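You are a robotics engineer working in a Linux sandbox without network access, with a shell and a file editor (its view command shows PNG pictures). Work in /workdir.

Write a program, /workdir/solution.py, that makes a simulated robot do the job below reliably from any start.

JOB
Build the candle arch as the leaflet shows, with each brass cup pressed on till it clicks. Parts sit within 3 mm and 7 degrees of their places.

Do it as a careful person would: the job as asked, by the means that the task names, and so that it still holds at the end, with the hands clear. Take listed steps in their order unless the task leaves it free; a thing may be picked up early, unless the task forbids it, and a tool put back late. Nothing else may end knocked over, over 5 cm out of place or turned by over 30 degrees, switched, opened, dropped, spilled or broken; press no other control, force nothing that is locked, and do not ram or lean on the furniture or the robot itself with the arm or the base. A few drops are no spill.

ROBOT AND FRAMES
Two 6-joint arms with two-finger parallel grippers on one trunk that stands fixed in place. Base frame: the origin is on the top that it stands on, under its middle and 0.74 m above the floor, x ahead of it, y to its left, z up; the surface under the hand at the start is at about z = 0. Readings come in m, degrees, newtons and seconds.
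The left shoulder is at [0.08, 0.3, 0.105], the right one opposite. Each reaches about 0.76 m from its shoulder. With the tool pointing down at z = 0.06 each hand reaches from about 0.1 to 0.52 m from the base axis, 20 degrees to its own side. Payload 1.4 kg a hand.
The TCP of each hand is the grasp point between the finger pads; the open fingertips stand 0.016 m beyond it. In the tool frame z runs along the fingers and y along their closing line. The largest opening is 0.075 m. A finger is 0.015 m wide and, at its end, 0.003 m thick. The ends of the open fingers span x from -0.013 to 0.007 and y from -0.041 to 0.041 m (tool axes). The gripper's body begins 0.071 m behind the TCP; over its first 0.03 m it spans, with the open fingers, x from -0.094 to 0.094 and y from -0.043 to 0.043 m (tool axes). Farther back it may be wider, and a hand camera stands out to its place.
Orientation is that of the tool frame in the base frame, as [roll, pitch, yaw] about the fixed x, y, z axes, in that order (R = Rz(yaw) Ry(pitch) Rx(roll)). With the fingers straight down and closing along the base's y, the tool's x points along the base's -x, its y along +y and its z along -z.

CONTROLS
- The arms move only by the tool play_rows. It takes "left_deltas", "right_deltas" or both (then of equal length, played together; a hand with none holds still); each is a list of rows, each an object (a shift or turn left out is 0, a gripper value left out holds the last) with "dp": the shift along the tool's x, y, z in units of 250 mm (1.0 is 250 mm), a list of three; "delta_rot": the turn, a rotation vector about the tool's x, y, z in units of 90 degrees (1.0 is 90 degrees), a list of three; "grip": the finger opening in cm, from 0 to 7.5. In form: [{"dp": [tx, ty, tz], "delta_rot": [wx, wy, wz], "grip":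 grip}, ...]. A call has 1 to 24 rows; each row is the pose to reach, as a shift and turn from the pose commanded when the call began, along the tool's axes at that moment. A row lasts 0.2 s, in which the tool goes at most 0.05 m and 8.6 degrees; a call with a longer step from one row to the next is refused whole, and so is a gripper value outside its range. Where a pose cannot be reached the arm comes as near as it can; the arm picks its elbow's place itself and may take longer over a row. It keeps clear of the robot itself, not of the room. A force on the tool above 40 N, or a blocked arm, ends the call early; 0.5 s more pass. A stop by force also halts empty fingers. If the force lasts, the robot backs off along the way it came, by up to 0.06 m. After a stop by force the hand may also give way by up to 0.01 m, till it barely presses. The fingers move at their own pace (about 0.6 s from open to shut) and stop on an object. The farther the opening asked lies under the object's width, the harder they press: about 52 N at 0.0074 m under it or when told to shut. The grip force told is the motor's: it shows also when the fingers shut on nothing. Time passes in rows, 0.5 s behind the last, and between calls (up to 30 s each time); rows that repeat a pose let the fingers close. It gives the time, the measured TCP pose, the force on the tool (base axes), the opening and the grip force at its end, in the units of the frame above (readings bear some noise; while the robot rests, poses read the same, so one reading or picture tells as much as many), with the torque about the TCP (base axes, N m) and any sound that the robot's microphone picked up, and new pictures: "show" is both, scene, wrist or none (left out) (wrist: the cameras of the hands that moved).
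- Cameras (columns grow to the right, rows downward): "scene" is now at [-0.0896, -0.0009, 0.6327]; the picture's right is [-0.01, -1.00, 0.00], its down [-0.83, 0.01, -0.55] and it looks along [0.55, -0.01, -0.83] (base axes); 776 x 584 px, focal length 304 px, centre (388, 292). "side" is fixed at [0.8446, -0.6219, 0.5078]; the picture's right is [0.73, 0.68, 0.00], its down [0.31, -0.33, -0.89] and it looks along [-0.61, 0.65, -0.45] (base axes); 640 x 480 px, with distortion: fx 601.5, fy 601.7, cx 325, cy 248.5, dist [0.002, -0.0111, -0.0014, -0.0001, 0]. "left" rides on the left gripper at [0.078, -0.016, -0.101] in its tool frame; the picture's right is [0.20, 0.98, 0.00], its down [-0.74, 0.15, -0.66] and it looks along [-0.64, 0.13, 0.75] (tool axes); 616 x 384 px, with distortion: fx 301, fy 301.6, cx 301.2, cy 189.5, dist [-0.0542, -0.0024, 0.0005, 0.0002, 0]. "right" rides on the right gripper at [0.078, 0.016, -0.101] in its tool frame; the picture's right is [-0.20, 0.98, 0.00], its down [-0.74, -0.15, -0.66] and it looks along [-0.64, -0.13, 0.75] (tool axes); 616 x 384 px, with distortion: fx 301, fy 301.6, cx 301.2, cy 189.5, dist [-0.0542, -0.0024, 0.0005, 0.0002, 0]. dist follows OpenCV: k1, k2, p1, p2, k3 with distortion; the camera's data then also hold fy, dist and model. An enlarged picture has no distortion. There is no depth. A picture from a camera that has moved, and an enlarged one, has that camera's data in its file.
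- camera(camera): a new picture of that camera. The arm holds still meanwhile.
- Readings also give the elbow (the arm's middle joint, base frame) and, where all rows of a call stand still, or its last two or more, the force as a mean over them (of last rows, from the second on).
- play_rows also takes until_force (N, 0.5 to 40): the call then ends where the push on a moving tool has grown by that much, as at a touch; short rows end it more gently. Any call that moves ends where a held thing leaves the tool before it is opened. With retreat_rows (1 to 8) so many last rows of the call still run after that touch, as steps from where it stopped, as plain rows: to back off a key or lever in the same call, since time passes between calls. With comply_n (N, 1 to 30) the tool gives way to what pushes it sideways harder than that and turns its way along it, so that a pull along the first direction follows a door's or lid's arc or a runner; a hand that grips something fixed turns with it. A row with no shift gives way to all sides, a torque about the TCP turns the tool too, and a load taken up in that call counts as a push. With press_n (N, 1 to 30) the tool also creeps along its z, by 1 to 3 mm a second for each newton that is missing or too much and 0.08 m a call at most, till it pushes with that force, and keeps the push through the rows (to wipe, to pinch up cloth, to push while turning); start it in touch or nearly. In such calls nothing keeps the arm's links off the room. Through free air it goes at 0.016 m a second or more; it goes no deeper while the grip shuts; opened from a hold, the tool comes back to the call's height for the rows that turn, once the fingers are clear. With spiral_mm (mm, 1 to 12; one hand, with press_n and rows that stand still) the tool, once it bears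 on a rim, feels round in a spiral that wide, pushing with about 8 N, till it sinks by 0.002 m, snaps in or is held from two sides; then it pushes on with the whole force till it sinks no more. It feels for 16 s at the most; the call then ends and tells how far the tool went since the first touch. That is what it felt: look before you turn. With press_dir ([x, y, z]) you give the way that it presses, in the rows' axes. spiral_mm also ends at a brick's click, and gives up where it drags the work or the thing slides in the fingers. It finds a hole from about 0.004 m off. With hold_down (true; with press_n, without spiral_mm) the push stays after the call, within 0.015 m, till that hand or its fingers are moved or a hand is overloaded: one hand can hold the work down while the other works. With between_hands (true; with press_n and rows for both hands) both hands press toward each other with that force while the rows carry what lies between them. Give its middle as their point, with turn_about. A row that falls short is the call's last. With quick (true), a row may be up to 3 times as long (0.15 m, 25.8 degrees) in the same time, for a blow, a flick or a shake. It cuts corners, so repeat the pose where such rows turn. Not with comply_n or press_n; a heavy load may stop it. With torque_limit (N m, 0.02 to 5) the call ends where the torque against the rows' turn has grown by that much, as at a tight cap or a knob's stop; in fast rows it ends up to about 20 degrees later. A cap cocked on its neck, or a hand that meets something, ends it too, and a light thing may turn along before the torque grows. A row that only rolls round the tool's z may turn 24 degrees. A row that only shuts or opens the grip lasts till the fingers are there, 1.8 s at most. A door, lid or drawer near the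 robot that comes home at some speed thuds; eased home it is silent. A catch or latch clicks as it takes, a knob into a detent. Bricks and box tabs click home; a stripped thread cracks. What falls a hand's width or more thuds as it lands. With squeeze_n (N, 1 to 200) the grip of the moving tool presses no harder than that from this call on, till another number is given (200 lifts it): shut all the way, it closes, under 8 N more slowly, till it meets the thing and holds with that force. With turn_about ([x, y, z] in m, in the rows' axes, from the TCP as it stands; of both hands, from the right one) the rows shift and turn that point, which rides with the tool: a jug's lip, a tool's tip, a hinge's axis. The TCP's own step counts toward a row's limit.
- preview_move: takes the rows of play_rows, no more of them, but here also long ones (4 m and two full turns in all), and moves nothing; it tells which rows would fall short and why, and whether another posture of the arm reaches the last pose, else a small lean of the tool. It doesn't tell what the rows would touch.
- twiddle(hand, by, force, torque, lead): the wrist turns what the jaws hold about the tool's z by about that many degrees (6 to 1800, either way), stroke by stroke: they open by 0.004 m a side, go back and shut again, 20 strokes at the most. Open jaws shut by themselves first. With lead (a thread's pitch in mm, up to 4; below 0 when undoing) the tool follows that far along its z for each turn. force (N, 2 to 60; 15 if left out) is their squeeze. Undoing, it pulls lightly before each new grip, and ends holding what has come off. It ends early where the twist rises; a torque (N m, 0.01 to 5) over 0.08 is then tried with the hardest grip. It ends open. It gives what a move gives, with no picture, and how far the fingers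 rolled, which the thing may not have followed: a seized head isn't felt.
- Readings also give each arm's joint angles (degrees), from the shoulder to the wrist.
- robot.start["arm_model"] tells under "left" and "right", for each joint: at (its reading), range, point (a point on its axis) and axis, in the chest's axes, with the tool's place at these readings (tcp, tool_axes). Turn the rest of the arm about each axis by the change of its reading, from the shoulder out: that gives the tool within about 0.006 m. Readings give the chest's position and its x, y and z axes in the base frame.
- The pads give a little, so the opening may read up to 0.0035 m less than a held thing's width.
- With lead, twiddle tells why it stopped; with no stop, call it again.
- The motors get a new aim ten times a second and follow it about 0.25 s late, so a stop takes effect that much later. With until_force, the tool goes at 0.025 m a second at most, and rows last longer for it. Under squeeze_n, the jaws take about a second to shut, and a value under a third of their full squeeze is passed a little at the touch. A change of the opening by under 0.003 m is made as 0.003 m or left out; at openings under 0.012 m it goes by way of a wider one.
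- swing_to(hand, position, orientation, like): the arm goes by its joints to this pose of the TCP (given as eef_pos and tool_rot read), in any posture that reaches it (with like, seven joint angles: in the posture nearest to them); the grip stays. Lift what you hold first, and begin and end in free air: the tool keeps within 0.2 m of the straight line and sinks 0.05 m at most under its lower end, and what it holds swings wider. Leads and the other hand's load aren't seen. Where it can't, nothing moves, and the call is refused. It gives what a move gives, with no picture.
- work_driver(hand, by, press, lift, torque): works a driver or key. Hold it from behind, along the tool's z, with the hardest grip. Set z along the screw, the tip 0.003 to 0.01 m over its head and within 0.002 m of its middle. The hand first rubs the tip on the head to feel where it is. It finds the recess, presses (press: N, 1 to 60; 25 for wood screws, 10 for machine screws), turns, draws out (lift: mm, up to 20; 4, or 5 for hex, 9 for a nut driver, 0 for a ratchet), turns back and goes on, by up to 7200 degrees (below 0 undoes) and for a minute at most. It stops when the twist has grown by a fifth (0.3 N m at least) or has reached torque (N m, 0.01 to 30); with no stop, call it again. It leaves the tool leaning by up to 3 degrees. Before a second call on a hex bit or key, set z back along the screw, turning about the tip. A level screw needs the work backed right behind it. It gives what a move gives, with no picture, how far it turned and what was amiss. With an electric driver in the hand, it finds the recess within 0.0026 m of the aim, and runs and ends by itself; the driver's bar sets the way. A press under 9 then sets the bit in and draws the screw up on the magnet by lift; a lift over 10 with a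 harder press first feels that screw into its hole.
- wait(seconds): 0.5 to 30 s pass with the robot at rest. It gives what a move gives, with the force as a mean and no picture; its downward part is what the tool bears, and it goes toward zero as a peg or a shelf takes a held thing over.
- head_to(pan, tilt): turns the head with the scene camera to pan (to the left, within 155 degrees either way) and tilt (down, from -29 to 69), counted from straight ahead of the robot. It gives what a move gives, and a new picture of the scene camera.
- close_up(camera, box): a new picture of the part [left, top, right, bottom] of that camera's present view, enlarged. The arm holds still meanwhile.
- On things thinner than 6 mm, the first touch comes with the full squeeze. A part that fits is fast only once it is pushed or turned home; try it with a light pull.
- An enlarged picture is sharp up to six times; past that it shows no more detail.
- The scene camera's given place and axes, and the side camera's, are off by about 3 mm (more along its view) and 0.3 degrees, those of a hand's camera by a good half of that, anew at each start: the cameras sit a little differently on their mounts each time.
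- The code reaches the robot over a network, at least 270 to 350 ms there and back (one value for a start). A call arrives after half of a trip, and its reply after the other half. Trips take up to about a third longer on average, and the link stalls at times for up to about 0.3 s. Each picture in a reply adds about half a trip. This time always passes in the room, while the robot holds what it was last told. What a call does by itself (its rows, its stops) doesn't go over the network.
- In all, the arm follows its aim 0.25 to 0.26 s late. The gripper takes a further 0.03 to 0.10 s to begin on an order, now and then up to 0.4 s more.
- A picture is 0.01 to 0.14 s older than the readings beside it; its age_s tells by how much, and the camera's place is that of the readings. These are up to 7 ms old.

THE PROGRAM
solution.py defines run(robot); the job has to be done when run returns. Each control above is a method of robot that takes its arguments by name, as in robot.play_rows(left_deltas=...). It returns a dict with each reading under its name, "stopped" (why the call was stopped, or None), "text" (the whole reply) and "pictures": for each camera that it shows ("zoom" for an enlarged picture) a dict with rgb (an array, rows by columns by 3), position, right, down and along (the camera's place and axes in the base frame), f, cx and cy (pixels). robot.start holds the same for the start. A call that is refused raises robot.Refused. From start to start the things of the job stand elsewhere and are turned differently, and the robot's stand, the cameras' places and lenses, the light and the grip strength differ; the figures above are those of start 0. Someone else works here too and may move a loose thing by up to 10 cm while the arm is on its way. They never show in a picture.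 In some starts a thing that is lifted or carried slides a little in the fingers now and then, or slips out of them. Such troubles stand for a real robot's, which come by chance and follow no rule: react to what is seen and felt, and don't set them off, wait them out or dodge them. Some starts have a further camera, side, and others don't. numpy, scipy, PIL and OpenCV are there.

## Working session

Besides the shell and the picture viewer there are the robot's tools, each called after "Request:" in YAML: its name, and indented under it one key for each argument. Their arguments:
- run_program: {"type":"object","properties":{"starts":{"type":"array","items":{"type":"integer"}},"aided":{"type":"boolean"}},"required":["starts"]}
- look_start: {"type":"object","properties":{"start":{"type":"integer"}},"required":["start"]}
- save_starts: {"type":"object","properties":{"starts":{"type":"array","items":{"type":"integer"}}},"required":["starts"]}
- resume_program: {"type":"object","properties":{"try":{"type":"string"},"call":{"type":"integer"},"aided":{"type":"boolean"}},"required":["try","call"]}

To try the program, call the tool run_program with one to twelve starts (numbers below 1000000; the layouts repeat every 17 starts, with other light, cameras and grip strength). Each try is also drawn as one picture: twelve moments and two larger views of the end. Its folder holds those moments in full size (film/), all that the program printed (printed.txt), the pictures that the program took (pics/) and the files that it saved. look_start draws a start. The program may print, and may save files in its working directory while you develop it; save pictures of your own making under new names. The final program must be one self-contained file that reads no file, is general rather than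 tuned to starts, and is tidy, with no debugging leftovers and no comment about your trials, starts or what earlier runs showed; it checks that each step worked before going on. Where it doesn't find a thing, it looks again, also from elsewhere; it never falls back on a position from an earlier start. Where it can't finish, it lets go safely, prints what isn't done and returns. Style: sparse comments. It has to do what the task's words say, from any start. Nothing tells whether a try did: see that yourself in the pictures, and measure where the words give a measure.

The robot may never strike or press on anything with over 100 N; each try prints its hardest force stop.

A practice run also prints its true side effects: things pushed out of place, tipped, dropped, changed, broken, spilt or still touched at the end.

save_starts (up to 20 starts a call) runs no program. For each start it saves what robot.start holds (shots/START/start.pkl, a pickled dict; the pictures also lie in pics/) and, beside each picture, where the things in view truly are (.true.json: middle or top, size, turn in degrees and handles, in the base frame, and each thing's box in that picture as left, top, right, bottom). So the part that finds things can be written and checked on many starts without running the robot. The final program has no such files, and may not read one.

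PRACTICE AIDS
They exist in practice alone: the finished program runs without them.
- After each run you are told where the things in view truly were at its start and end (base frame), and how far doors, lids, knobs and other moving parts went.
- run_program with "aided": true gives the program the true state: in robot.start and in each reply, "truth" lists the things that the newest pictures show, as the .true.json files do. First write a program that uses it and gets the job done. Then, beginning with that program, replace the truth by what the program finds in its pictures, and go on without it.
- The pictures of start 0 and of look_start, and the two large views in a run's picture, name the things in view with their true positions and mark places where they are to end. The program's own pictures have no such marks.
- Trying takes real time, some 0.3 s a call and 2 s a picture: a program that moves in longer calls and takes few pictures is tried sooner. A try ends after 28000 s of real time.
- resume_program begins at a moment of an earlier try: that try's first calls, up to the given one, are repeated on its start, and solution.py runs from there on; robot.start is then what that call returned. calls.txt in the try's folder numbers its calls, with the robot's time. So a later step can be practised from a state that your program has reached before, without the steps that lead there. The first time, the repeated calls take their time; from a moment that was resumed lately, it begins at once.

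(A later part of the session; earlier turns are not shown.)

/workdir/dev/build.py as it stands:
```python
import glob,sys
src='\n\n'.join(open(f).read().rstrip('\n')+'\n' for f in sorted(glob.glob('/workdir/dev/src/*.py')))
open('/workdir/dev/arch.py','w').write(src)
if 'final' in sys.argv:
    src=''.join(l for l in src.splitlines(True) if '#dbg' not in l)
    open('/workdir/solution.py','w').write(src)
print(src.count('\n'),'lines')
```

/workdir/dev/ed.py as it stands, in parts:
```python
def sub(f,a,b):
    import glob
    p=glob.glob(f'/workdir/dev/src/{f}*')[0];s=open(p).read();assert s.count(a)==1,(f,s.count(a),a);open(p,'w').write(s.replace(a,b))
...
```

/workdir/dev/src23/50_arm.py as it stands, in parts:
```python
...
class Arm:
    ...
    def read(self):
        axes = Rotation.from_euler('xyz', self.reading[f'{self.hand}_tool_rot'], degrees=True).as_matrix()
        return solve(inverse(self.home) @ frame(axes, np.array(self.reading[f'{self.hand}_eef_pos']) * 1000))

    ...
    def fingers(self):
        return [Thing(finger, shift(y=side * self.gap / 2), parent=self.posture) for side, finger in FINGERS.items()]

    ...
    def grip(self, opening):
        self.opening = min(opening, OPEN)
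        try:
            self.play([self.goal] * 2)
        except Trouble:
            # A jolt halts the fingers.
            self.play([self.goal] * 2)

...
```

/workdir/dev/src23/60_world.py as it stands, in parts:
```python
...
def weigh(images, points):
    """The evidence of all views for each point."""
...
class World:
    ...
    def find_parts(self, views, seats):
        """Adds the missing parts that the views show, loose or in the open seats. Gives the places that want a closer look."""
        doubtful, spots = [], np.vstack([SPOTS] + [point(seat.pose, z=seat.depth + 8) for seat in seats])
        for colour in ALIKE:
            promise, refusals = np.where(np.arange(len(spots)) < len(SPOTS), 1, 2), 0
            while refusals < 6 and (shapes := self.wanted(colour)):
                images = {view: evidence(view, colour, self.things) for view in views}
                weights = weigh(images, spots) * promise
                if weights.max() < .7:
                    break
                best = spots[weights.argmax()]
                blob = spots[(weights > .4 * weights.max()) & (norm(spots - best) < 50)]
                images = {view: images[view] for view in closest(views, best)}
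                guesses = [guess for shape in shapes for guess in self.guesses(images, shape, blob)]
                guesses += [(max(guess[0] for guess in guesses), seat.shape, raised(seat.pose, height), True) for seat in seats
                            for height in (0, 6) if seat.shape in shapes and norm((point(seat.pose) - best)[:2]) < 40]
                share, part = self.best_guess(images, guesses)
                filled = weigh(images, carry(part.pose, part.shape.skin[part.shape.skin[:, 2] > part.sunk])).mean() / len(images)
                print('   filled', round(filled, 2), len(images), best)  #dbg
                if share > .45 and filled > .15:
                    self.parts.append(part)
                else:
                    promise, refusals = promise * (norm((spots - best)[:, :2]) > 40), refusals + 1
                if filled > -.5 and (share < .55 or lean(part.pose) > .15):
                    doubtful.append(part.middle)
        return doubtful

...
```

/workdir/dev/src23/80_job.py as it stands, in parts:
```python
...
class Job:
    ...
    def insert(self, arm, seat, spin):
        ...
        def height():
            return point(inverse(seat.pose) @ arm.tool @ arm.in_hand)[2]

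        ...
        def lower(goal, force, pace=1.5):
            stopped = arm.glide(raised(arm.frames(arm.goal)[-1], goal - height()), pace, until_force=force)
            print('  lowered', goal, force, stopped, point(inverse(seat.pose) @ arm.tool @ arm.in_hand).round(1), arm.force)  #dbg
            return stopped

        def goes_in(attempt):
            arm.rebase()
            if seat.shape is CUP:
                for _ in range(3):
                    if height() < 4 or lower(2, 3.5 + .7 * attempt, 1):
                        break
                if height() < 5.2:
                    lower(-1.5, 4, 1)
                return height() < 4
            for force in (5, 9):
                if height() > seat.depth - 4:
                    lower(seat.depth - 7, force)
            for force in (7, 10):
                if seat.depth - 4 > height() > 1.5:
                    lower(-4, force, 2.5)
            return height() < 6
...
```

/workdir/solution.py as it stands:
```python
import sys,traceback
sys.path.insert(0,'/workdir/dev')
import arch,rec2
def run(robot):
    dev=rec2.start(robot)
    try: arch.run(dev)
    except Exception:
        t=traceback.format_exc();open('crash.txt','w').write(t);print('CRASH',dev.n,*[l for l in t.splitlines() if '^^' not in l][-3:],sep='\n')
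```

```bash
cd /workdir; sed -n 290,400p runs/032_start187/dbg.txt | cut -c1-220
```

```text
c327     [fit c327] 
c327 aim cup share [[0.51, 0.71], [0.74, 0.89], [0.07, 0.95]] hold [-0.5  0.2 -0.8 -0.3 -1.   0. ] foot [0.6 0.2] at [-0.4 -0.5 42.7] q [-25. -11.  30.  25. -30.  25.]
c331   near 0.63 [-0.4  0.1  0.1 -0.2  0.4  0. ] far 0.63 [-0.4  0.   0.1 -0.2  0.4  0. ]
c331     [fit c331] 
c331 aim cup share [[0.52, 0.65], [0.74, 0.93], [0.46, 0.92]] hold [-0.1  0.1  0.1 -0.2  0.1  0. ] foot [0.2 0.5] at [ 0.5  0.3 16.2] q [-25.  -9.  34.  20. -29.  26.]
c332   above [-0.  -0.1 10. ] [ 0.9 -1.2  0.7]
c333   lowered 2 3.5 False [-0.4  0.1  2.9] [0.7 0.2 1.1]
c334   lowered -1.5 4 False [1.9 1.9 1.5] [-1.6  0.7  3.2]
c339   near 0.66 [ 1.  -0.4  1.6 -0.5 -1.1  0. ] far 0.64 [ 1.1 -0.4  1.6 -0.6 -1.5  0. ]
c339     [fit c339] 
c339   left [0.59, 0.7] 0.0 [ 0.6 -0.2  1.4 -0.6 -0.8  0. ] foot [-0.4 -0.1]
c342     [fit c342] 
c342 seize cup [363.5  84.   96.8] moved [0.4 0.4 0.1] share [0.67, 0.69] q [-37.  16. -10.  70.  10. -33.] open 12.0
c346   gap 24.5 miss [0.3 0.1 0.3] force [ 0.7 -0.9  3.9]
c347   press 12 [-0.5 -0.8 -1.6] [-0.4  0.5 10.3]
c348   !! snap None
c348   press 18 [-0.6 -1.  -3.6] [-0.7  1.  16.5]
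c352 plan cup right 25 cost 5.9 direct
c357   near 0.58 [ 0.5  0.3 -0.   0.2  0.1  0. ] far 0.56 [ 0.6  0.4 -0.2  1.   0.4  0. ]
c357     [fit c357] 
c357 seize cup [ 272.3 -355.9   21.7] moved [ 0.4  0.4 -0. ] share [0.55, 0.68] q [-11. -14.  39.  55.  -8.  19.] open 12.0
c361   gap 24.5 miss [ 0.1 -0.7 -0.2] force [0.3 0.1 1. ]
c365   near 0.72 [ 2.  -0.3  1.6 -0.2 -2.2  0. ] far 0.65 [ 1.6 -0.1  2.2 -0.1  0.5  0. ]
c365     [fit c365] 
c365 aim cup share [[0.67, 0.64], [0.8, 0.81], [0.87, 0.94]] hold [ 1.5 -0.2  2.3 -0.1 -1.1  0. ] foot [ 0.2 -0.9] at [-1.5 -2.5 44.6] q [ 40.  31. -33.  82.  -8.  22.]
c369   near 0.63 [-1.1  0.3  1.3 -0.3 -4.2  0. ] far 0.5 [ 0.7 -0.  -0.9  0.3  3.6  0. ]
c369     [fit c369] 
c369 aim cup share [[0.63, 0.6], [0.86, 0.86], [0.85, 0.94]] hold [-1.   0.2  1.3 -0.3 -4.2  0. ] foot [-0.2  0.3] at [ 1.4  1.7 17.7] q [ 39.  30. -25.  76.  -7.  21.]
c371   above [-0.1 -0.1  9.7] [-1.2 -1.2 -1.9]
c372   lowered 2 3.5 True [-0.9  1.2  4.7] [-0.1  0.4  2.3]
c373   lowered -1.5 4 True [-0.4  1.6  4.7] [1.  0.6 2.3]
c377   near 0.65 [-0.3  0.1  0.2 -0.4 -0.9  0. ] far 0.63 [ 1.  -0.1 -1.2  0.1  6.   0. ]
c377     [fit c377] 
c377 aim cup share [[0.67, 0.59], [0.74, 0.86], [0.87, 0.94]] hold [-0.3  0.   0.2 -0.2 -1.   0. ] foot [-0.   0.2] at [ 0.4  0.5 16.8] q [ 39.  35. -32.  82.  -5.  21.]
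c379   above [-0.5  0.5  9.6] [-1.6 -2.  -1.9]
c380   lowered 2 4.2 True [-1.1  0.9  5. ] [1.3 0.3 3.1]
c381   lowered -1.5 4 True [-0.9  1.5  4.9] [1.3 0.6 1.8]
c385   near 0.69 [ 0.3  0.  -0.4 -0.3  0.5  0. ] far 0.69 [ 0.8  0.  -0.9 -0.2  5.4  0. ]
c385     [fit c385] 
c385 aim cup share [[0.69, 0.66], [0.74, 0.88], [0.88, 0.94]] hold [ 0.2  0.  -0.2 -0.2  0.3  0. ] foot [-0.2  0.1] at [ 0.2  0.3 17.2] q [ 39.  36. -35.  84.  -5.  21.]
c387   above [0.4 1.4 9.7] [-1.5 -1.  -0.4]
c388   lowered 2 4.9 True [0.2 2.6 4.6] [0.4 0.3 1.8]
c389   lowered -1.5 4 True [-0.6  2.2  4.7] [-1.3 -0.3 -1.3]
c393   near 0.67 [ 0.   0.  -0.1 -0.2  0.4  0. ] far 0.69 [ 0.8  0.1 -0.8 -0.1  5.5  0. ]
c393     [fit c393] 
c393 aim cup share [[0.67, 0.64], [0.77, 0.88], [0.84, 0.94]] hold [-0.1  0.  -0.  -0.2  0.2  0. ] foot [ 0.  -0.2] at [ 0.8 -0.5 15.2] q [ 38.  35. -33.  82.  -5.  21.]
c395   above [ 0.6 -1.5 10.1] [0.6 1.  0.1]
c396   lowered 2 5.6 True [ 0.2 -0.4  9.9] [-1.  -1.2 -1.4]
c400   near 0.67 [ 0.2  0.  -0.2 -0.2  0.3  0. ] far 0.66 [ 1.   0.  -0.9  0.1  6.   0. ]
c400     [fit c400] 
c400 aim cup share [[0.69, 0.61], [0.75, 0.92], [0.83, 0.95]] hold [ 0.1  0.  -0.1 -0.1  0.1  0. ] foot [0.  0.1] at [-0.4 -0.1 16.7] q [ 39.  35. -32.  82.  -5.  21.]
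c401   above [-1.2 -0.5 10.8] [-0.2 -1.1  1.2]
c402   lowered 2 6.3 True [-0.8  1.3  4.4] [-0.9 -1.5 -0.5]
c403   lowered -1.5 4 True [-1.1  1.3  4.3] [-0.2 -0.6  0. ]
c407   near 0.69 [ 0.1  0.  -0.  -0.2 -0.   0. ] far 0.68 [ 0.9  0.  -0.8  0.2  5.7  0. ]
c407     [fit c407] 
c407 aim cup share [[0.69, 0.62], [0.74, 0.88], [0.81, 0.95]] hold [ 0.   0.   0.  -0.1 -0.1  0. ] foot [ 0.  -0.3] at [ 0.1  0.3 15.1] q [ 39.  35. -32.  81.  -5.  21.]
c408   above [ 0.9 -0.5 10.5] [1.6 2.3 2.5]
c409   lowered 2 7.0 True [ 0.4 -0.4 10.4] [-2.1 -2.3 -0.3]
c410 Trying again, since the cup does not go in.
c417 fixture foot [2.53 2.52 0.96]
c417 fixture wood tray [1.91 1.91 1.   0.49 0.56]
c417 fixture candle tray [2.9  2.91 0.91]
c417 fixture leaflet 1.56
c417 fixture basket 0.98
c417 plan cup right 0 cost 1.5 relay
c421   near 0.65 [ 0.3 -0.2 -0.2 -0.1 -0.6  0. ] far 0.61 [-2.9 -0.3  3.1  0.4 17.1  0. ]
c421     [fit c421] 
c423 put down [-2.2 -2.5  2.4 -0.4 -0.2  0.3] [230. -40.   0.] 0 [-1.5  0.3  1.2]
c428   near 0.69 [-2.7 -2.4 -1.7 -0.4 -4.6  0. ] far 0.66 [-2.8 -2.7 -0.7 -1.2 -6.7  0. ]
c428     [fit c428] 
c428   left [0.67, 0.64] 0.0 [-2.  -1.8 -1.9  0.2 -4.   0. ] foot [0.3 0.7]
c434 fixture foot [2.51 2.51 0.97]
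c434 fixture wood tray [1.91 1.91 0.99 0.48 0.54]
c434 fixture candle tray [2.88 0.88 2.89]
c434 fixture leaflet 1.56
c434 fixture basket 1.26
c434 review candle [ 425. -187.   50.] [(0.78, 50), (0.79, 50)]
c434 review candle [ 423. -235.   50.] [(0.77, 50), (0.81, 50)]
c434 review candle [ 420. -282.   50.] [(0.67, 27), (0.76, 50)]
c434 review candle [ 417. -330.   50.] [(0.74, 50)]
c434 review candle [ 414. -378.   50.] [(0.76, 50)]
c434 review cup [ 161. -369.   14.] [(0.57, 89)]
c434 review star [324.  20.  45.] [(0.89, 74)]
c434 review heart [316. 110.  40.] [(0.85, 71)]
c434 review heart [332. -70.  40.] [(0.85, 71)]
c434 review short column [358. 143.  39.] [(0.6, 26)]
c434 review short column [378. -96.  39.] [(0.59, 23)]
c434 review medium column [363.  84.  51.] [(0.79, 41)]
c434 review medium column [373. -36.  51.] [(0.82, 80)]
c434 review tall column [368.  24.  64.] [(0.82, 82)]
c434 review cup [357. 143.  72.] [(0.69, 80), (0.68, 110)]
c434 review cup [378. -96.  72.] [(0.67, 108)]
c434 review cup [363.  84.  97.] [(0.72, 111)]
c434 review cup [227. -43.  12.] [(0.69, 117)]
c434 search: missing [] looks at []
c434 plan cup right 15 cost 6.1 direct
c438   near 0.63 [-0.1 -1.2  0.5 -0.  -0.7  0. ] far 0.43 [ 1.  -2.5 -0.3  0.7  5.2  0. ]
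c438     [fit c438] true-est [ 0.6  0.4 -0. ] tilt 0 est 1
c438 seize cup [ 160.5 -370.3   14. ] moved [-0.1 -0.9  0.4] share [0.62, 0.64] q [ -7.   1.  35.  78. -11. -25.] open 12.0
c442   gap 24.2 miss [0.1 0.4 0. ] force [-0.3 -0.1  0.3]
c446   near 0.63 [-0.1  0.1  1.1 -0.  -2.1  0. ] far 0.59 [ 0.6 -0.1  1.2  0.1  1.5  0. ]
c446     [fit c446] true-est [-0.8  0.4 -0.6] tilt 0 est 3
c446 aim cup share [[0.63, 0.61], [0.59, 0.88], [0.88, 0.94]] hold [-0.1  0.   1.   0.  -2.1  0. ] foot [0.6 0.3] at [ 2.2 -2.8 42. ] q [ 26.  20.  -9.  75.  19. 110.]
c449   near 0.66 [-0.2 -0.   0.7  0.  -0.5  0. ] far 0.66 [-0.2 -0.   0.7  0.  -0.5  0. ]
c449     [fit c449] true-est [-0.2  0.2 -1.4] tilt 3 est 1
c449 aim cup share [[0.66, 0.62], [0.0, 0.93], [0.88, 0.95]] hold [-0.1 -0.1  0.4  0.1 -0.5  0. ] foot [ 0.3 -0. ] at [-0.7 -0.1 17.8] q [ 25.  20.  -1.  67.  22. 110.]
c450   above [-0.5 -0.3  9.6] [2.7 0.8 0.7]
c451   lowered 2 3.5 True [-1.1 -0.4  3.9] [ 1.7 -1.   1.4]
c452   lowered -1.5 4 True [-2.3 -0.8  4.2] [-0.4 -1.7  1.9]
c456   near 0.67 [ 0.1  0.   0.1 -0.   0.   0. ] far 0.66 [ 0.1  0.  -0.  -0.1  0.2  0. ]
```

```bash
cd /workdir; for r in runs/032_*; do echo $r; grep -E "lowered (2|-1.5) |left \[|press" $r/dbg.txt | awk '/lowered (2|-1.5)/{f=1} f{print}' | grep -E "lowered (2|-1.5) " | cut -c1-70; done
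```

```text
runs/032_start187
c253   lowered 2 3.5 False [-0.3 -0.4  2. ] [1.2 0.2 1. ]
c254   lowered -1.5 4 True [0.5 0.2 0.6] [0.5 0.6 0.6]
c292   lowered 2 3.5 False [ 0.7 -0.4  1.5] [1.  1.1 0.6]
c293   lowered -1.5 4 True [0.9 0.7 0.3] [-0.3  0.5  2.1]
c333   lowered 2 3.5 False [-0.4  0.1  2.9] [0.7 0.2 1.1]
c334   lowered -1.5 4 False [1.9 1.9 1.5] [-1.6  0.7  3.2]
c372   lowered 2 3.5 True [-0.9  1.2  4.7] [-0.1  0.4  2.3]
c373   lowered -1.5 4 True [-0.4  1.6  4.7] [1.  0.6 2.3]
c380   lowered 2 4.2 True [-1.1  0.9  5. ] [1.3 0.3 3.1]
c381   lowered -1.5 4 True [-0.9  1.5  4.9] [1.3 0.6 1.8]
c388   lowered 2 4.9 True [0.2 2.6 4.6] [0.4 0.3 1.8]
c389   lowered -1.5 4 True [-0.6  2.2  4.7] [-1.3 -0.3 -1.3]
c396   lowered 2 5.6 True [ 0.2 -0.4  9.9] [-1.  -1.2 -1.4]
c402   lowered 2 6.3 True [-0.8  1.3  4.4] [-0.9 -1.5 -0.5]
c403   lowered -1.5 4 True [-1.1  1.3  4.3] [-0.2 -0.6  0. ]
c409   lowered 2 7.0 True [ 0.4 -0.4 10.4] [-2.1 -2.3 -0.3]
c451   lowered 2 3.5 True [-1.1 -0.4  3.9] [ 1.7 -1.   1.4]
c452   lowered -1.5 4 True [-2.3 -0.8  4.2] [-0.4 -1.7  1.9]
c462   lowered 2 4.2 False [-0.9 -0.6  2.5] [ 1.7 -0.7  2.3]
c463   lowered -1.5 4 True [-2.8 -0.8  3. ] [-1.9 -1.8 -0.9]
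c503   lowered 2 3.5 False [-0.2 -0.5  1.7] [ 0.6 -1.   0.4]
c504   lowered -1.5 4 False [1.1 1.2 1.5] [-0.7  0.   1.7]
runs/032_start188
c308   lowered 2 3.5 False [ 0.8 -0.1  3. ] [0.  0.  0.3]
c309   lowered -1.5 4 False [-0.4  0.3 -0.5] [-0.2 -0.6  2.5]
c352   lowered 2 3.5 False [-0.6  0.8  3.4] [0.1 0.1 0.7]
c353   lowered -1.5 4 True [0.1 0.2 0.1] [0.1 0.  0.1]
c390   lowered 2 3.5 False [0.7 0.3 1.9] [1.3 0.4 0.4]
c391   lowered -1.5 4 True [-0.8  1.2  1.6] [-0.6 -0.5 -1.1]
c433   lowered 2 3.5 True [-0.1  0.   1.7] [-1.3 -1.   0.7]
c434   lowered -1.5 4 True [0.3 0.2 1.7] [ 0.6 -0.8  1.5]
c470   lowered 2 3.5 False [ 0.3 -0.7  1.8] [-0.4 -0.3  1.3]
c471   lowered -1.5 4 False [-1.1  0.6  1.1] [ 0.4 -1.3  2.7]
runs/032_start193
c275   lowered 2 3.5 False [0.2 0.2 2.2] [ 1.2  1.6 -0.2]
c276   lowered -1.5 4 True [-0.3  1.8 -0.3] [-0.7 -0.4  0.4]
c328   lowered 2 3.5 True [-0.1  0.2  8.6] [0.  0.3 2.2]
c336   lowered 2 4.2 False [-0.4  1.5  2.8] [ 0.3 -0.4  2.3]
c337   lowered -1.5 4 True [-0.1  3.1  2.4] [-1.3 -1.2  1. ]
c373   lowered 2 3.5 False [0.1 0.8 2.4] [ 1.4 -0.4  2.3]
c374   lowered -1.5 4 True [-1.4  1.7  2.7] [-0.6 -0.4  0.9]
c410   lowered 2 3.5 True [-0.4  2.1  3. ] [ 0.1 -0.2  0.1]
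c411   lowered -1.5 4 True [-0.5  3.2  3. ] [1.4 1.2 2.5]
c447   lowered 2 3.5 True [-3.2  0.4  8.1] [-1.9 -0.1 -0.3]
c455   lowered 2 4.2 False [-2.3 -0.2  3.1] [ 1.8 -1.2  2.6]
c456   lowered -1.5 4 True [-3.5  0.4  3.6] [-0.6  0.4  0.2]
runs/032_start196
c240   lowered 2 3.5 False [ 0.3 -0.3  2.1] [ 0.4 -0.5 -0.2]
c241   lowered -1.5 4 True [ 0.6 -0.7  0.3] [1.2 0.  2.4]
c280   lowered 2 3.5 True [ 0.4 -1.   4.1] [ 0.7 -0.1  2.1]
c281   lowered -1.5 4 True [ 0.2 -1.2  4.3] [ 0.  -0.8  1.5]
c287   lowered 2 4.2 False [-0.4 -0.   2.6] [ 0.6 -0.3  3. ]
c288   lowered -1.5 4 True [-1.3 -0.4  2.8] [-0.7 -0.3  1.2]
c327   lowered 2 3.5 False [0.5 0.6 2.2] [ 0.6 -0.2  0.8]
c328   lowered -1.5 4 True [2.1 0.8 1.8] [-1.2  0.1  0.2]
c365   lowered 2 3.5 False [0.4 0.5 2.6] [-0.8  0.8  0.4]
c366   lowered -1.5 4 True [-1.8 -1.2  3.6] [-1.  -1.2 -0.8]
c407   lowered 2 3.5 False [-0.6 -0.5  1.7] [0.9 0.1 0.1]
c408   lowered -1.5 4 False [-2.5 -0.2  0.7] [ 0.9 -0.3  2.7]
runs/032_start197
c288   lowered 2 3.5 False [ 0.1 -0.   1.8] [-0.6 -0.3  0.5]
c289   lowered -1.5 4 True [1.5 1.3 1.1] [-1.3  1.1  1.8]
c330   lowered 2 3.5 True [-0.3 -0.7  8.3] [ 0.8 -0.2  1.6]
c337   lowered 2 4.2 True [0.  0.6 5.4] [ 0.4 -0.1  1.5]
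c345   lowered 2 4.9 False [-0.   0.9  1.9] [1.  0.2 0.8]
c346   lowered -1.5 4 True [-0.3  1.3  1.6] [ 0.7 -0.6  1.6]
c387   lowered 2 3.5 True [-0.8 -1.   2.3] [ 0.2 -1.2  0.8]
c388   lowered -1.5 4 True [-0.6 -0.   2.2] [ 0.1 -1.  -0.8]
c430   lowered 2 3.5 False [-0.2 -0.4  2.3] [-0.6 -1.4  1.4]
c431   lowered -1.5 4 True [-1.2 -1.1  3.1] [-0.6 -0.5 -0.6]
c469   lowered 2 3.5 False [-0.7 -0.4  2.3] [-1.1  1.   0.6]
c470   lowered -1.5 4 False [-2.3 -1.4  1.8] [ 0.2 -0.7  3. ]
runs/032_start203
c269   lowered 2 3.5 False [0.9 0.8 2.1] [-0.6  0.9  0.2]
c270   lowered -1.5 4 True [1.  1.1 1.4] [-0.2  2.2  2.6]
c311   lowered 2 3.5 False [-1.1 -0.4  2.1] [ 0.8  0.7 -0.1]
c312   lowered -1.5 4 True [-1.7 -0.3  0.3] [ 0.4 -0.8  0.6]
c353   lowered 2 3.5 False [ 0.5 -0.8  3.1] [2.4 0.4 1.1]
c354   lowered -1.5 4 True [ 0.8 -0.4  2.6] [0.7 0.9 2.1]
c389   lowered 2 3.5 False [-0.7 -0.4  1.9] [ 1.  -0.1  0.6]
c390   lowered -1.5 4 True [0.8 0.9 1.6] [-2.2  0.4 -1. ]
c430   lowered 2 3.5 False [ 0.2 -0.1  2.3] [0.3 0.7 0.6]
c431   lowered -1.5 4 True [2.2 1.6 2.1] [ 0.2  0.2 -0.3]
```

```bash
cd /workdir; sed -n 400,440p runs/032_start187/dbg.txt | cut -c1-200; ls runs/032_start187 | head -30; cat dev/rec2.py
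```

```text
c456   near 0.67 [ 0.1  0.   0.1 -0.   0.   0. ] far 0.66 [ 0.1  0.  -0.  -0.1  0.2  0. ]
c456     [fit c456] true-est [ 0.  -0.2 -1.6] tilt 3 est 1
c456 aim cup share [[0.67, 0.61], [0.0, 0.92], [0.89, 0.95]] hold [ 0.1 -0.  -0.2  0.1  0.2  0. ] foot [ 0.2 -0.1] at [-0.1  0.2 15. ] q [ 25.  19.  -0.  66.  22. 110.]
c461   above [-0.4  0.2  9.7] [-1.5 -0.5  0.1]
c462   lowered 2 4.2 False [-0.9 -0.6  2.5] [ 1.7 -0.7  2.3]
c463   lowered -1.5 4 True [-2.8 -0.8  3. ] [-1.9 -1.8 -0.9]
c468   near 0.68 [-0.2 -0.1  1.7 -1.1  0.4  0. ] far 0.58 [ 0.7  0.7  3.3  4.  -5.4  0. ]
c468     [fit c468] true-est [-0.6  0.5 -0.2] tilt 0 est 1
c468   left [0.7, 0.64] 0.0 [-0.2 -0.   1.6 -1.1  0.7  0. ] foot [-0.4 -0.2]
c472     [fit c472] 
c472 seize cup [373.1 -35.5  97.6] moved [-0.7  0.1  1.1] share [0.59, 0.64] q [ 28.  14.  -2.  59.  29. -52.] open 12.0
c476   gap 24.5 miss [-0.6  0.1  0. ] force [0.7 0.2 2.1]
c477   press 12 [ 0.7  0.1 -2.3] [-1.2 -2.1 15.1]
c478   !! snap None
c478   press 18 [ 0.1 -1.  -3.9] [ 0.  -1.2 17.7]
c482 plan cup left 35 cost 5.6 direct
c488   near 0.5 [ 0.1  0.4 -0.5 -0.6 -0.   0. ] far 0.51 [ 0.3  0.3 -0.7 -0.6 -0.3  0. ]
c488     [fit c488] 
c488 seize cup [227.4 -42.8  11.8] moved [ 0.7 -0.2  0.2] share [0.51, 0.69] q [-47.   2.  41.  15. -42.  50.] open 12.0
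c492   gap 24.5 miss [ 0.4  0.1 -0.1] force [0.2 3.1 3.3]
c496   near 0.59 [ 2.9  0.1 -0.4 -1.1 -2.   0. ] far 0.38 [ 5.6  0.2 -1.2 -0.3 -6.   0. ]
c496     [fit c496] 
c496 aim cup share [[0.51, 0.68], [0.81, 0.88], [0.0, 0.93]] hold [ 2.9 -0.2 -0.5 -0.9 -1.8  0. ] foot [0.1 0.9] at [ 2.   0.2 41.7] q [-31.  -1.  15.  32. -32.  28.]
c500   near 0.57 [-0.3  0.4  0.1 -0.7 -0.5  0. ] far 0.56 [-0.4  0.4  0.2 -0.8 -0.8  0. ]
c500     [fit c500] 
c500 aim cup share [[0.47, 0.68], [0.73, 0.91], [0.1, 0.93]] hold [ 0.   0.1 -0.1 -0.4 -0.2  0. ] foot [0.3 0.1] at [-0.2 -0.8 16.1] q [-32.  -0.  19.  28. -31.  29.]
c502   above [ 0.2  0.6 10.4] [-0.5  1.  -0.6]
c503   lowered 2 3.5 False [-0.2 -0.5  1.7] [ 0.6 -1.   0.4]
c504   lowered -1.5 4 False [1.1 1.2 1.5] [-0.7  0.   1.7]
c509   near 0.6 [ 1.3 -0.4  1.2 -1.2 -1.1  0. ] far 0.6 [ 1.7 -0.5  1.3 -1.5 -2.3  0. ]
c509     [fit c509] 
c509   left [0.47, 0.7] 0.0 [ 0.8 -0.   0.7 -1.  -0.8  0. ] foot [-0.6  0.1]
c512     [fit c512] 
c512 seize cup [368.7  24.2 122.9] moved [ 0.  -0.1  0.3] share [0.54, 0.65] q [-32.  10.  -3.  58. -29.  45.] open 12.0
c516   gap 24.2 miss [ 0.2 -0.3  0.7] force [1.8 0.4 1. ]
c517   press 12 [ 1.4  1.5 -2.4] [-1.5  1.5 10. ]
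c518   press 18 [ 1.4  0.3 -3.5] [-1.4  1.8 15.5]
c519   !! snap None
c519   press 24 [-0.1  1.3 -5.6] [-1.8  2.5 20.5]
c523 plan candle left 62 cost 6.2 direct
c526   near 0.78 [-0.3 -0.6 -0.5 -0.2  0.1  0. ] far 0.79 [-0.8 -2.4 -0.5 -3.8  1.2  0. ]
calls.txt
dbg.txt
film
film.png
fit_c103.jpg
fit_c106.jpg
fit_c117.jpg
fit_c120.jpg
fit_c128.jpg
fit_c131.jpg
fit_c140.jpg
fit_c143.jpg
fit_c151.jpg
fit_c155.jpg
fit_c163.jpg
fit_c166.jpg
fit_c174.jpg
fit_c177.jpg
fit_c186.jpg
fit_c189.jpg
fit_c197.jpg
fit_c201.jpg
fit_c209.jpg
fit_c213.jpg
fit_c221.jpg
fit_c224.jpg
fit_c234.jpg
fit_c237.jpg
fit_c245.jpg
fit_c249.jpg
# dev robot: records calls, dumps the job's state before each align, draws overlays, compares with the truth
import pickle,os,cv2,numpy as np,builtins
from rec import Rec
import tools as T,arch as A
from arch import *
A.View.__getstate__=lambda s:{k:v for k,v in s.__dict__.items() if k not in('rgb','light','maps')}
class Dev(Rec):
    k=0;truth=[]
    def __reduce__(s): return (int,())
    def __getattr__(s,n):
        if n.startswith('__'): raise AttributeError
        f=Rec.__getattr__(s,n)
        def call(**kw):
            r=f(**kw)
            if r.get('truth'): s.truth=(r['truth']+s.truth)[:len(r['truth'])+(len(s.last) if n=='close_up' and s.was=='camera' else 0)];s.last=r['truth']
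            s.was=n
            return r
        return call
    def dump(s,tag,*x):
        os.makedirs('st',exist_ok=True)
        for a in x[0].arms: a.reading={k:v for k,v in a.reading.items() if k!='pictures'}
        pickle.dump(x,open(f'st/{s.n:04d}_{tag}.pkl','wb'))
    def snap(s,job,arm,fit,part):
        a,b=T.overlay(fit.views[0],fit.scene,1.5),T.overlay(fit.views[1],fit.scene,1)
        cv2.imwrite(f'fit_c{s.n}.jpg',np.hstack([a,b[:576]]),[cv2.IMWRITE_JPEG_QUALITY,88])
        A.print(f'    [fit c{s.n}]',compare(job,arm,part,s.truth))
def compare(job,arm,part,truth):
    F=[t for t in truth if 'foot' in t['name']]
    if part is None or not F: return ''
    H=44 if part.shape is CANDLE else part.shape.height/2;c=point(part.pose,z=H)+np.array(F[0]['centre'])*1000-point(job.foot.pose,z=14)
    C=[t for t in truth if T.NAMES[t['name']] is part.shape and norm(np.array(t['centre'])*1000-c)<25]
    if not C: return ''
    t=min(C,key=lambda t:norm(np.array(t['centre'])*1000-c))
    return f"true-est {((np.array(t['centre'])*1000-c)@turn(Z,heading(arm.tool,Y)-np.pi/2)[:3,:3]).round(1)} tilt {t['tilt']} est {round(lean(part.pose)/DEG)}"
def start(robot):
    np.set_printoptions(suppress=True,linewidth=200,legacy='1.25')
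    dev=Dev(robot);f=open('dbg.txt','w',buffering=1)
    def log(*a):
        builtins.print(f'c{dev.n}',*a,file=f)
        if str(a[0]).startswith(('Trying','Not done','The candle')): builtins.print(f'c{dev.n}',*a)
    A.print=log
    for name in('align','review','survey'):
        def wrap(g,name=name):
            def h(s,*a):
                dev.dump(name,s,*a);return g(s,*a)
            return h
        setattr(A.Job,name,wrap(getattr(A.Job,name)))
    return dev
```

```bash
cd /workdir; sed -n 255,300p runs/032_start193/dbg.txt | cut -c1-180; echo; sed -n 232,290p runs/032_start188/dbg.txt | cut -c1-180
```

```text
c284 seize cup [382.5 -55.1  72.7] moved [0.6 0.3 0.2] share [0.58, 0.58] q [ 36.  29. -22.  77.  -6.  23.] open 12.0
c289   gap 24.6 miss [-0.9  0.7 -0.6] force [-0.3  0.1  1. ]
c290   press 12 [-0.6  0.1 -1.9] [-1.  -0.2 10.6]
c291   press 18 [-0.2 -0.4 -2.5] [ 0.3  0.3 16.9]
c292   !! snap None
c292   press 24 [-0.9 -0.3 -4. ] [-2.1 -0.8 21. ]
c296 plan cup right 25 cost 2.4 direct
c299   near 0.06 [-1.6 -0.1 -0.1  0.1 -0.4  0. ] far 0.06 [-1.5  0.1 -0.3  0.4 -1.1  0. ]
c299     [fit c299] 
c299 seize cup [ 247.1 -512.3   22.2] moved [-1.5  0.2 -0.1] share [0.05, 0.06] q [-43.   0.  25.  58.  -8.  28.] open 12.0
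c299 Trying again, since the cup is not where it was.
c306 fixture foot [2.63 2.63 0.96]
c306 fixture wood tray [1.95 1.95 1.   0.4  0.41]
c306 fixture candle tray [2.63 2.6  0.84]
c306 fixture leaflet 1.62
c306 fixture basket 0.96
c306 review candle [ 412. -386.   50.] [(0.74, 50)]
c306 review candle [ 412. -434.   50.] [(0.75, 50)]
c306 review candle [ 413. -482.   50.] [(0.75, 50)]
c306 review candle [ 413. -530.   50.] [(0.7, 50)]
c306 review candle [ 413. -578.   50.] [(0.6, 50)]
c306 review cup [ 235. -352.   14.] [(0.66, 116)]
c306 review cup [ 368. -486.   23.] [(0.62, 108)]
c306 review cup [ 177. -467.   14.] [(0.61, 119)]
c306 review star [ 318. -166.   45.] [(0.89, 77), (0.88, 77)]
c306 review heart [334. -77.  40.] [(0.89, 69)]
c306 review heart [ 302. -254.   40.] [(0.81, 53), (0.86, 72)]
c306 review short column [383. -55.  39.] [(0.8, 26)]
c306 review short column [ 340. -292.   39.] [(0.75, 62)]
c306 review medium column [ 372. -115.   51.] [(0.81, 77)]
c306 review medium column [ 351. -233.   51.] [(0.81, 82), (0.84, 82)]
c306 review tall column [ 361. -174.   64.] [(0.85, 81), (0.83, 79)]
c306 review cup [383. -55.  72.] [(0.7, 106)]
c306     fit cup [ 317.1 -503.    25.3] 113 58 0.34 0.34 0
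c306     fit cup [ 317.7 -502.8   20.6] 11 -56 0.68 0.68 1.1
c306     fit cup [ 314.2 -499.3   25.9] 48 -73 0.3 0.3 0
c306     fit cup [ 311.8 -496.6   28.8] 58 -66 0.42 0.42 0
c306     fit cup [ 317.3 -503.    21.2] 180 4 0.46 0.46 0
c306     fit cup [ 318.9 -504.3   21.4] 0 -129 0.62 0.62 0
c306    BEST cup [ 318.9 -504.3   21.4] 0 [(0.62, 49.3, 0), (0.68, 42.2, 11), (0.46, 21.1, 180), (0.42, 13.6, 58)] 6
c306    filled 0.3 2 [ 282. -480.   60.]
c306 search: missing [] looks at [[319.0, -504.0, 21.0]]
c310     fit cup [ 316.6 -505.2   20.1] 57 -53 0.38 0.38 5.6
c310     fit cup [ 317.6 -502.7   20.4] 19 -24 0.58 0.58 2.1
c310     fit cup [ 317.9 -500.8   25.3] 113 79 0.35 0.35 0
c310     fit cup [ 314.  -499.7   25.5] 48 -46 0.35 0.35 0

c218   lowered 9 5 False [ 0.4 -0.8  8.6] [ 1.9 -1.7 -0.1]
c219   lowered -4 7 True [ 0.9 -0.9  0.6] [-2.2  1.3 -0.5]
c224   near 0.88 [ 0.2 -0.1  0.2  0.2 -0.3  0. ] far 0.88 [ 0.2 -0.1  0.2  0.2 -0.4  0. ]
c224     [fit c224] true-est [ 0.6 -0.3 -0.3] tilt 0 est 0
c224   left [0.91, 0.83] 0.76 [ 0.4 -0.1  0.3  0.1 -0.4  0. ] foot [-0.1 -0.3]
c224   lengths [49, 121, 32]
c224 plan tall column left 50 cost 3.3 direct
c227   near 0.88 [-0.3  0.4  0.2  0.7  0.5  0. ] far 0.88 [-0.3  0.4  0.2  0.8  0.5  0. ]
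c227     [fit c227] true-est [ 1.2 -1.4 -0.1] tilt 0 est 1
c227 seize tall column [328.8 286.8  60.1] moved [-0.2  0.5  0.1] share [0.88, 0.84] q [ -3.  -8.  17.  66.   3. -16.] open 12.0
c231   gap 20.5 miss [-0.1 -0.2 -0.5] force [-1.2  0.  -0.1]
c233   !! thud stopped in row 6 (left hand): the held thing left the tool; the commanded pose is now the measured one
c233 Trying again, since the tall column left the fingers.
c240 fixture foot [3.14 3.13 0.87]
c240 fixture wood tray [1.89 1.9  0.72 0.54 0.57]
c240 fixture candle tray [2.75 2.74 0.74]
c240 fixture leaflet 1.47
c240 fixture basket 1.14
c240 review candle [ 406. -287.   50.] [(0.81, 50)]
c240 review candle [ 406. -335.   50.] [(0.79, 50)]
c240 review candle [ 406. -383.   50.] [(0.8, 50)]
c240 review candle [ 406. -431.   50.] [(0.72, 50)]
c240 review candle [ 406. -479.   50.] [(0.63, 50)]
c240 review cup [ 322. -277.   22.] [(0.66, 110)]
c240 review cup [ 250. -265.   22.] [(0.64, 115)]
c240 review cup [ 191. -339.   14.] [(0.58, 120)]
c240 review cup [ 320. -454.   23.] [(0.62, 113)]
c240 review cup [ 219. -472.   17.] [(0.59, 118)]
c240 review star [292. -66.  45.] [(0.86, 73)]
c240 review heart [296.  25.  40.] [(0.87, 70)]
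c240 review heart [ 288. -156.   40.] [(0.86, 75), (0.86, 74)]
c240 review short column [341.  53.  39.] [(0.71, 67)]
c240 review short column [ 330. -187.   39.] [(0.7, 68), (0.7, 67)]
c240 review medium column [339.  -8.  51.] [(0.77, 82)]
c240 review medium column [ 333. -127.   51.] [(0.78, 81)]
c240     fit tall column [285.2 149.9  18.2] 91 -90 0.76 0.76 0
c240     fit tall column [284.8 139.5  18.7] 90 89 0.6 0.52 12.2
c240     fit tall column [275.5 137.4  33.9] 53 117 0.57 0.51 0
c240     fit tall column [268.8 143.5  45.4] 125 -66 0.59 0.6 0
c240     fit tall column [275.9 141.2  33.3] 47 125 0.6 0.53 4.1
c240     fit tall column [271.4 146.1  40.6] 134 -54 0.59 0.53 0
c240     fit medium column [291.2 145.2   8.4] 82 95 0.43 0.4 6.1
c240     fit medium column [288.2 152.4  13.4] 97 -86 0.45 0.41 1.8
c240     fit medium column [284.8 142.1  18.9] 90 90 0.47 0.39 0
c240     fit medium column [284.8 150.9  18.9] 90 -90 0.51 0.45 0
c240     fit tall column [290.  151.4  10.3] 99 -85 0.82 0.8 6.1
c240     fit tall column [286.  140.   16.8] 89 90 0.62 0.54 15.1
c240    BEST tall column [285.2 149.9  18.2] 91 [(0.76, 70.9, 91), (0.6, 35.8, 125), (0.51, 33.8, 53), (0.53, 33.5, 134)] 12
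c240    filled 0.74 2 [254. 129.  60.]
c240 search: missing [] looks at [[285.0, 150.0, 18.0]]
c245     fit tall column [287.  140.6  15.2] 82 95 0.74 0.62 22.6
c245     fit tall column [286.3 149.5  16.4] 98 -85 0.89 0.89 0
c245     fit tall column [286.8 150.1  15.6] 93 -88 0.79 0.77 0.6
c245     fit tall column [285.6 139.8  17.6] 91 90 0.62 0.53 12.8
c245     fit medium column [285.8 151.2  17.2] 97 -86 0.52 0.46 0
c245     fit medium column [287.1 140.6  14.9] 82 95 0.51 0.46 0
c245     fit medium column [285.3 152.3  18.6] 90 91 0.61 0.51 0
c245     fit medium column [285.1 161.5  18.5] 92 -89 0.68 0.64 0
c245     fit tall column [286.3 149.5  16.4] 98 -85 0.89 0.89 0
```

```bash
cd /workdir/dev; cat ed.py; python3 - <<'E'
from ed import *
sub('80','''                    if height() < 4 or lower(2, 3.5 + .7 * attempt, 1):
                        break
                if height() < 5.2:
                    lower(-1.5, 4, 1)
                return height() < 4
''','''                    if height() < 3.5 or lower(1, 3.5 + .7 * attempt, 1):
                        break
                return height() < 5.5
''')
sub('60','filled = weigh(images','covered = weigh(images')
sub('60',"print('   filled', round(filled, 2)","print('   filled', round(covered, 2)")
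sub('60','share > .45 and filled > .15','share > .45 and covered > .15')
sub('60','if filled > -.5 and','if covered > -.5 and')
sub('50','# A jolt halts the fingers.','# A stop by force halts the fingers too.')
E
python3 build.py final; cd ..; python3 -m pyflakes solution.py 2>&1 | head; python3 -c "import ast;ast.parse(open('solution.py').read())"; grep -n "print(" solution.py; wc solution.py; awk '{ if (length>140) c++ } END {print c}' solution.py
```

```text
def sub(f,a,b):
    import glob
    p=glob.glob(f'/workdir/dev/src/{f}*')[0];s=open(p).read();assert s.count(a)==1,(f,s.count(a),a);open(p,'w').write(s.replace(a,b))
def between(f,a,b,new):
    import glob
    p=glob.glob(f'/workdir/dev/src/{f}*')[0];s=open(p).read();assert s.count(a)==1,(f,s.count(a),a);i=s.index(a);j=s.index(b,i+1) if b else len(s);open(p,'w').write(s[:i]+new+s[j:])
1712 lines
python3.13: No module named pyflakes
1687:                print(f'Trying again, since {trouble}.')
1712:    print('Not done: ' + ', '.join(job.left_to_do()) if job.left_to_do() else 'The candle arch is built.')
 1712 10415 85169 solution.py
```

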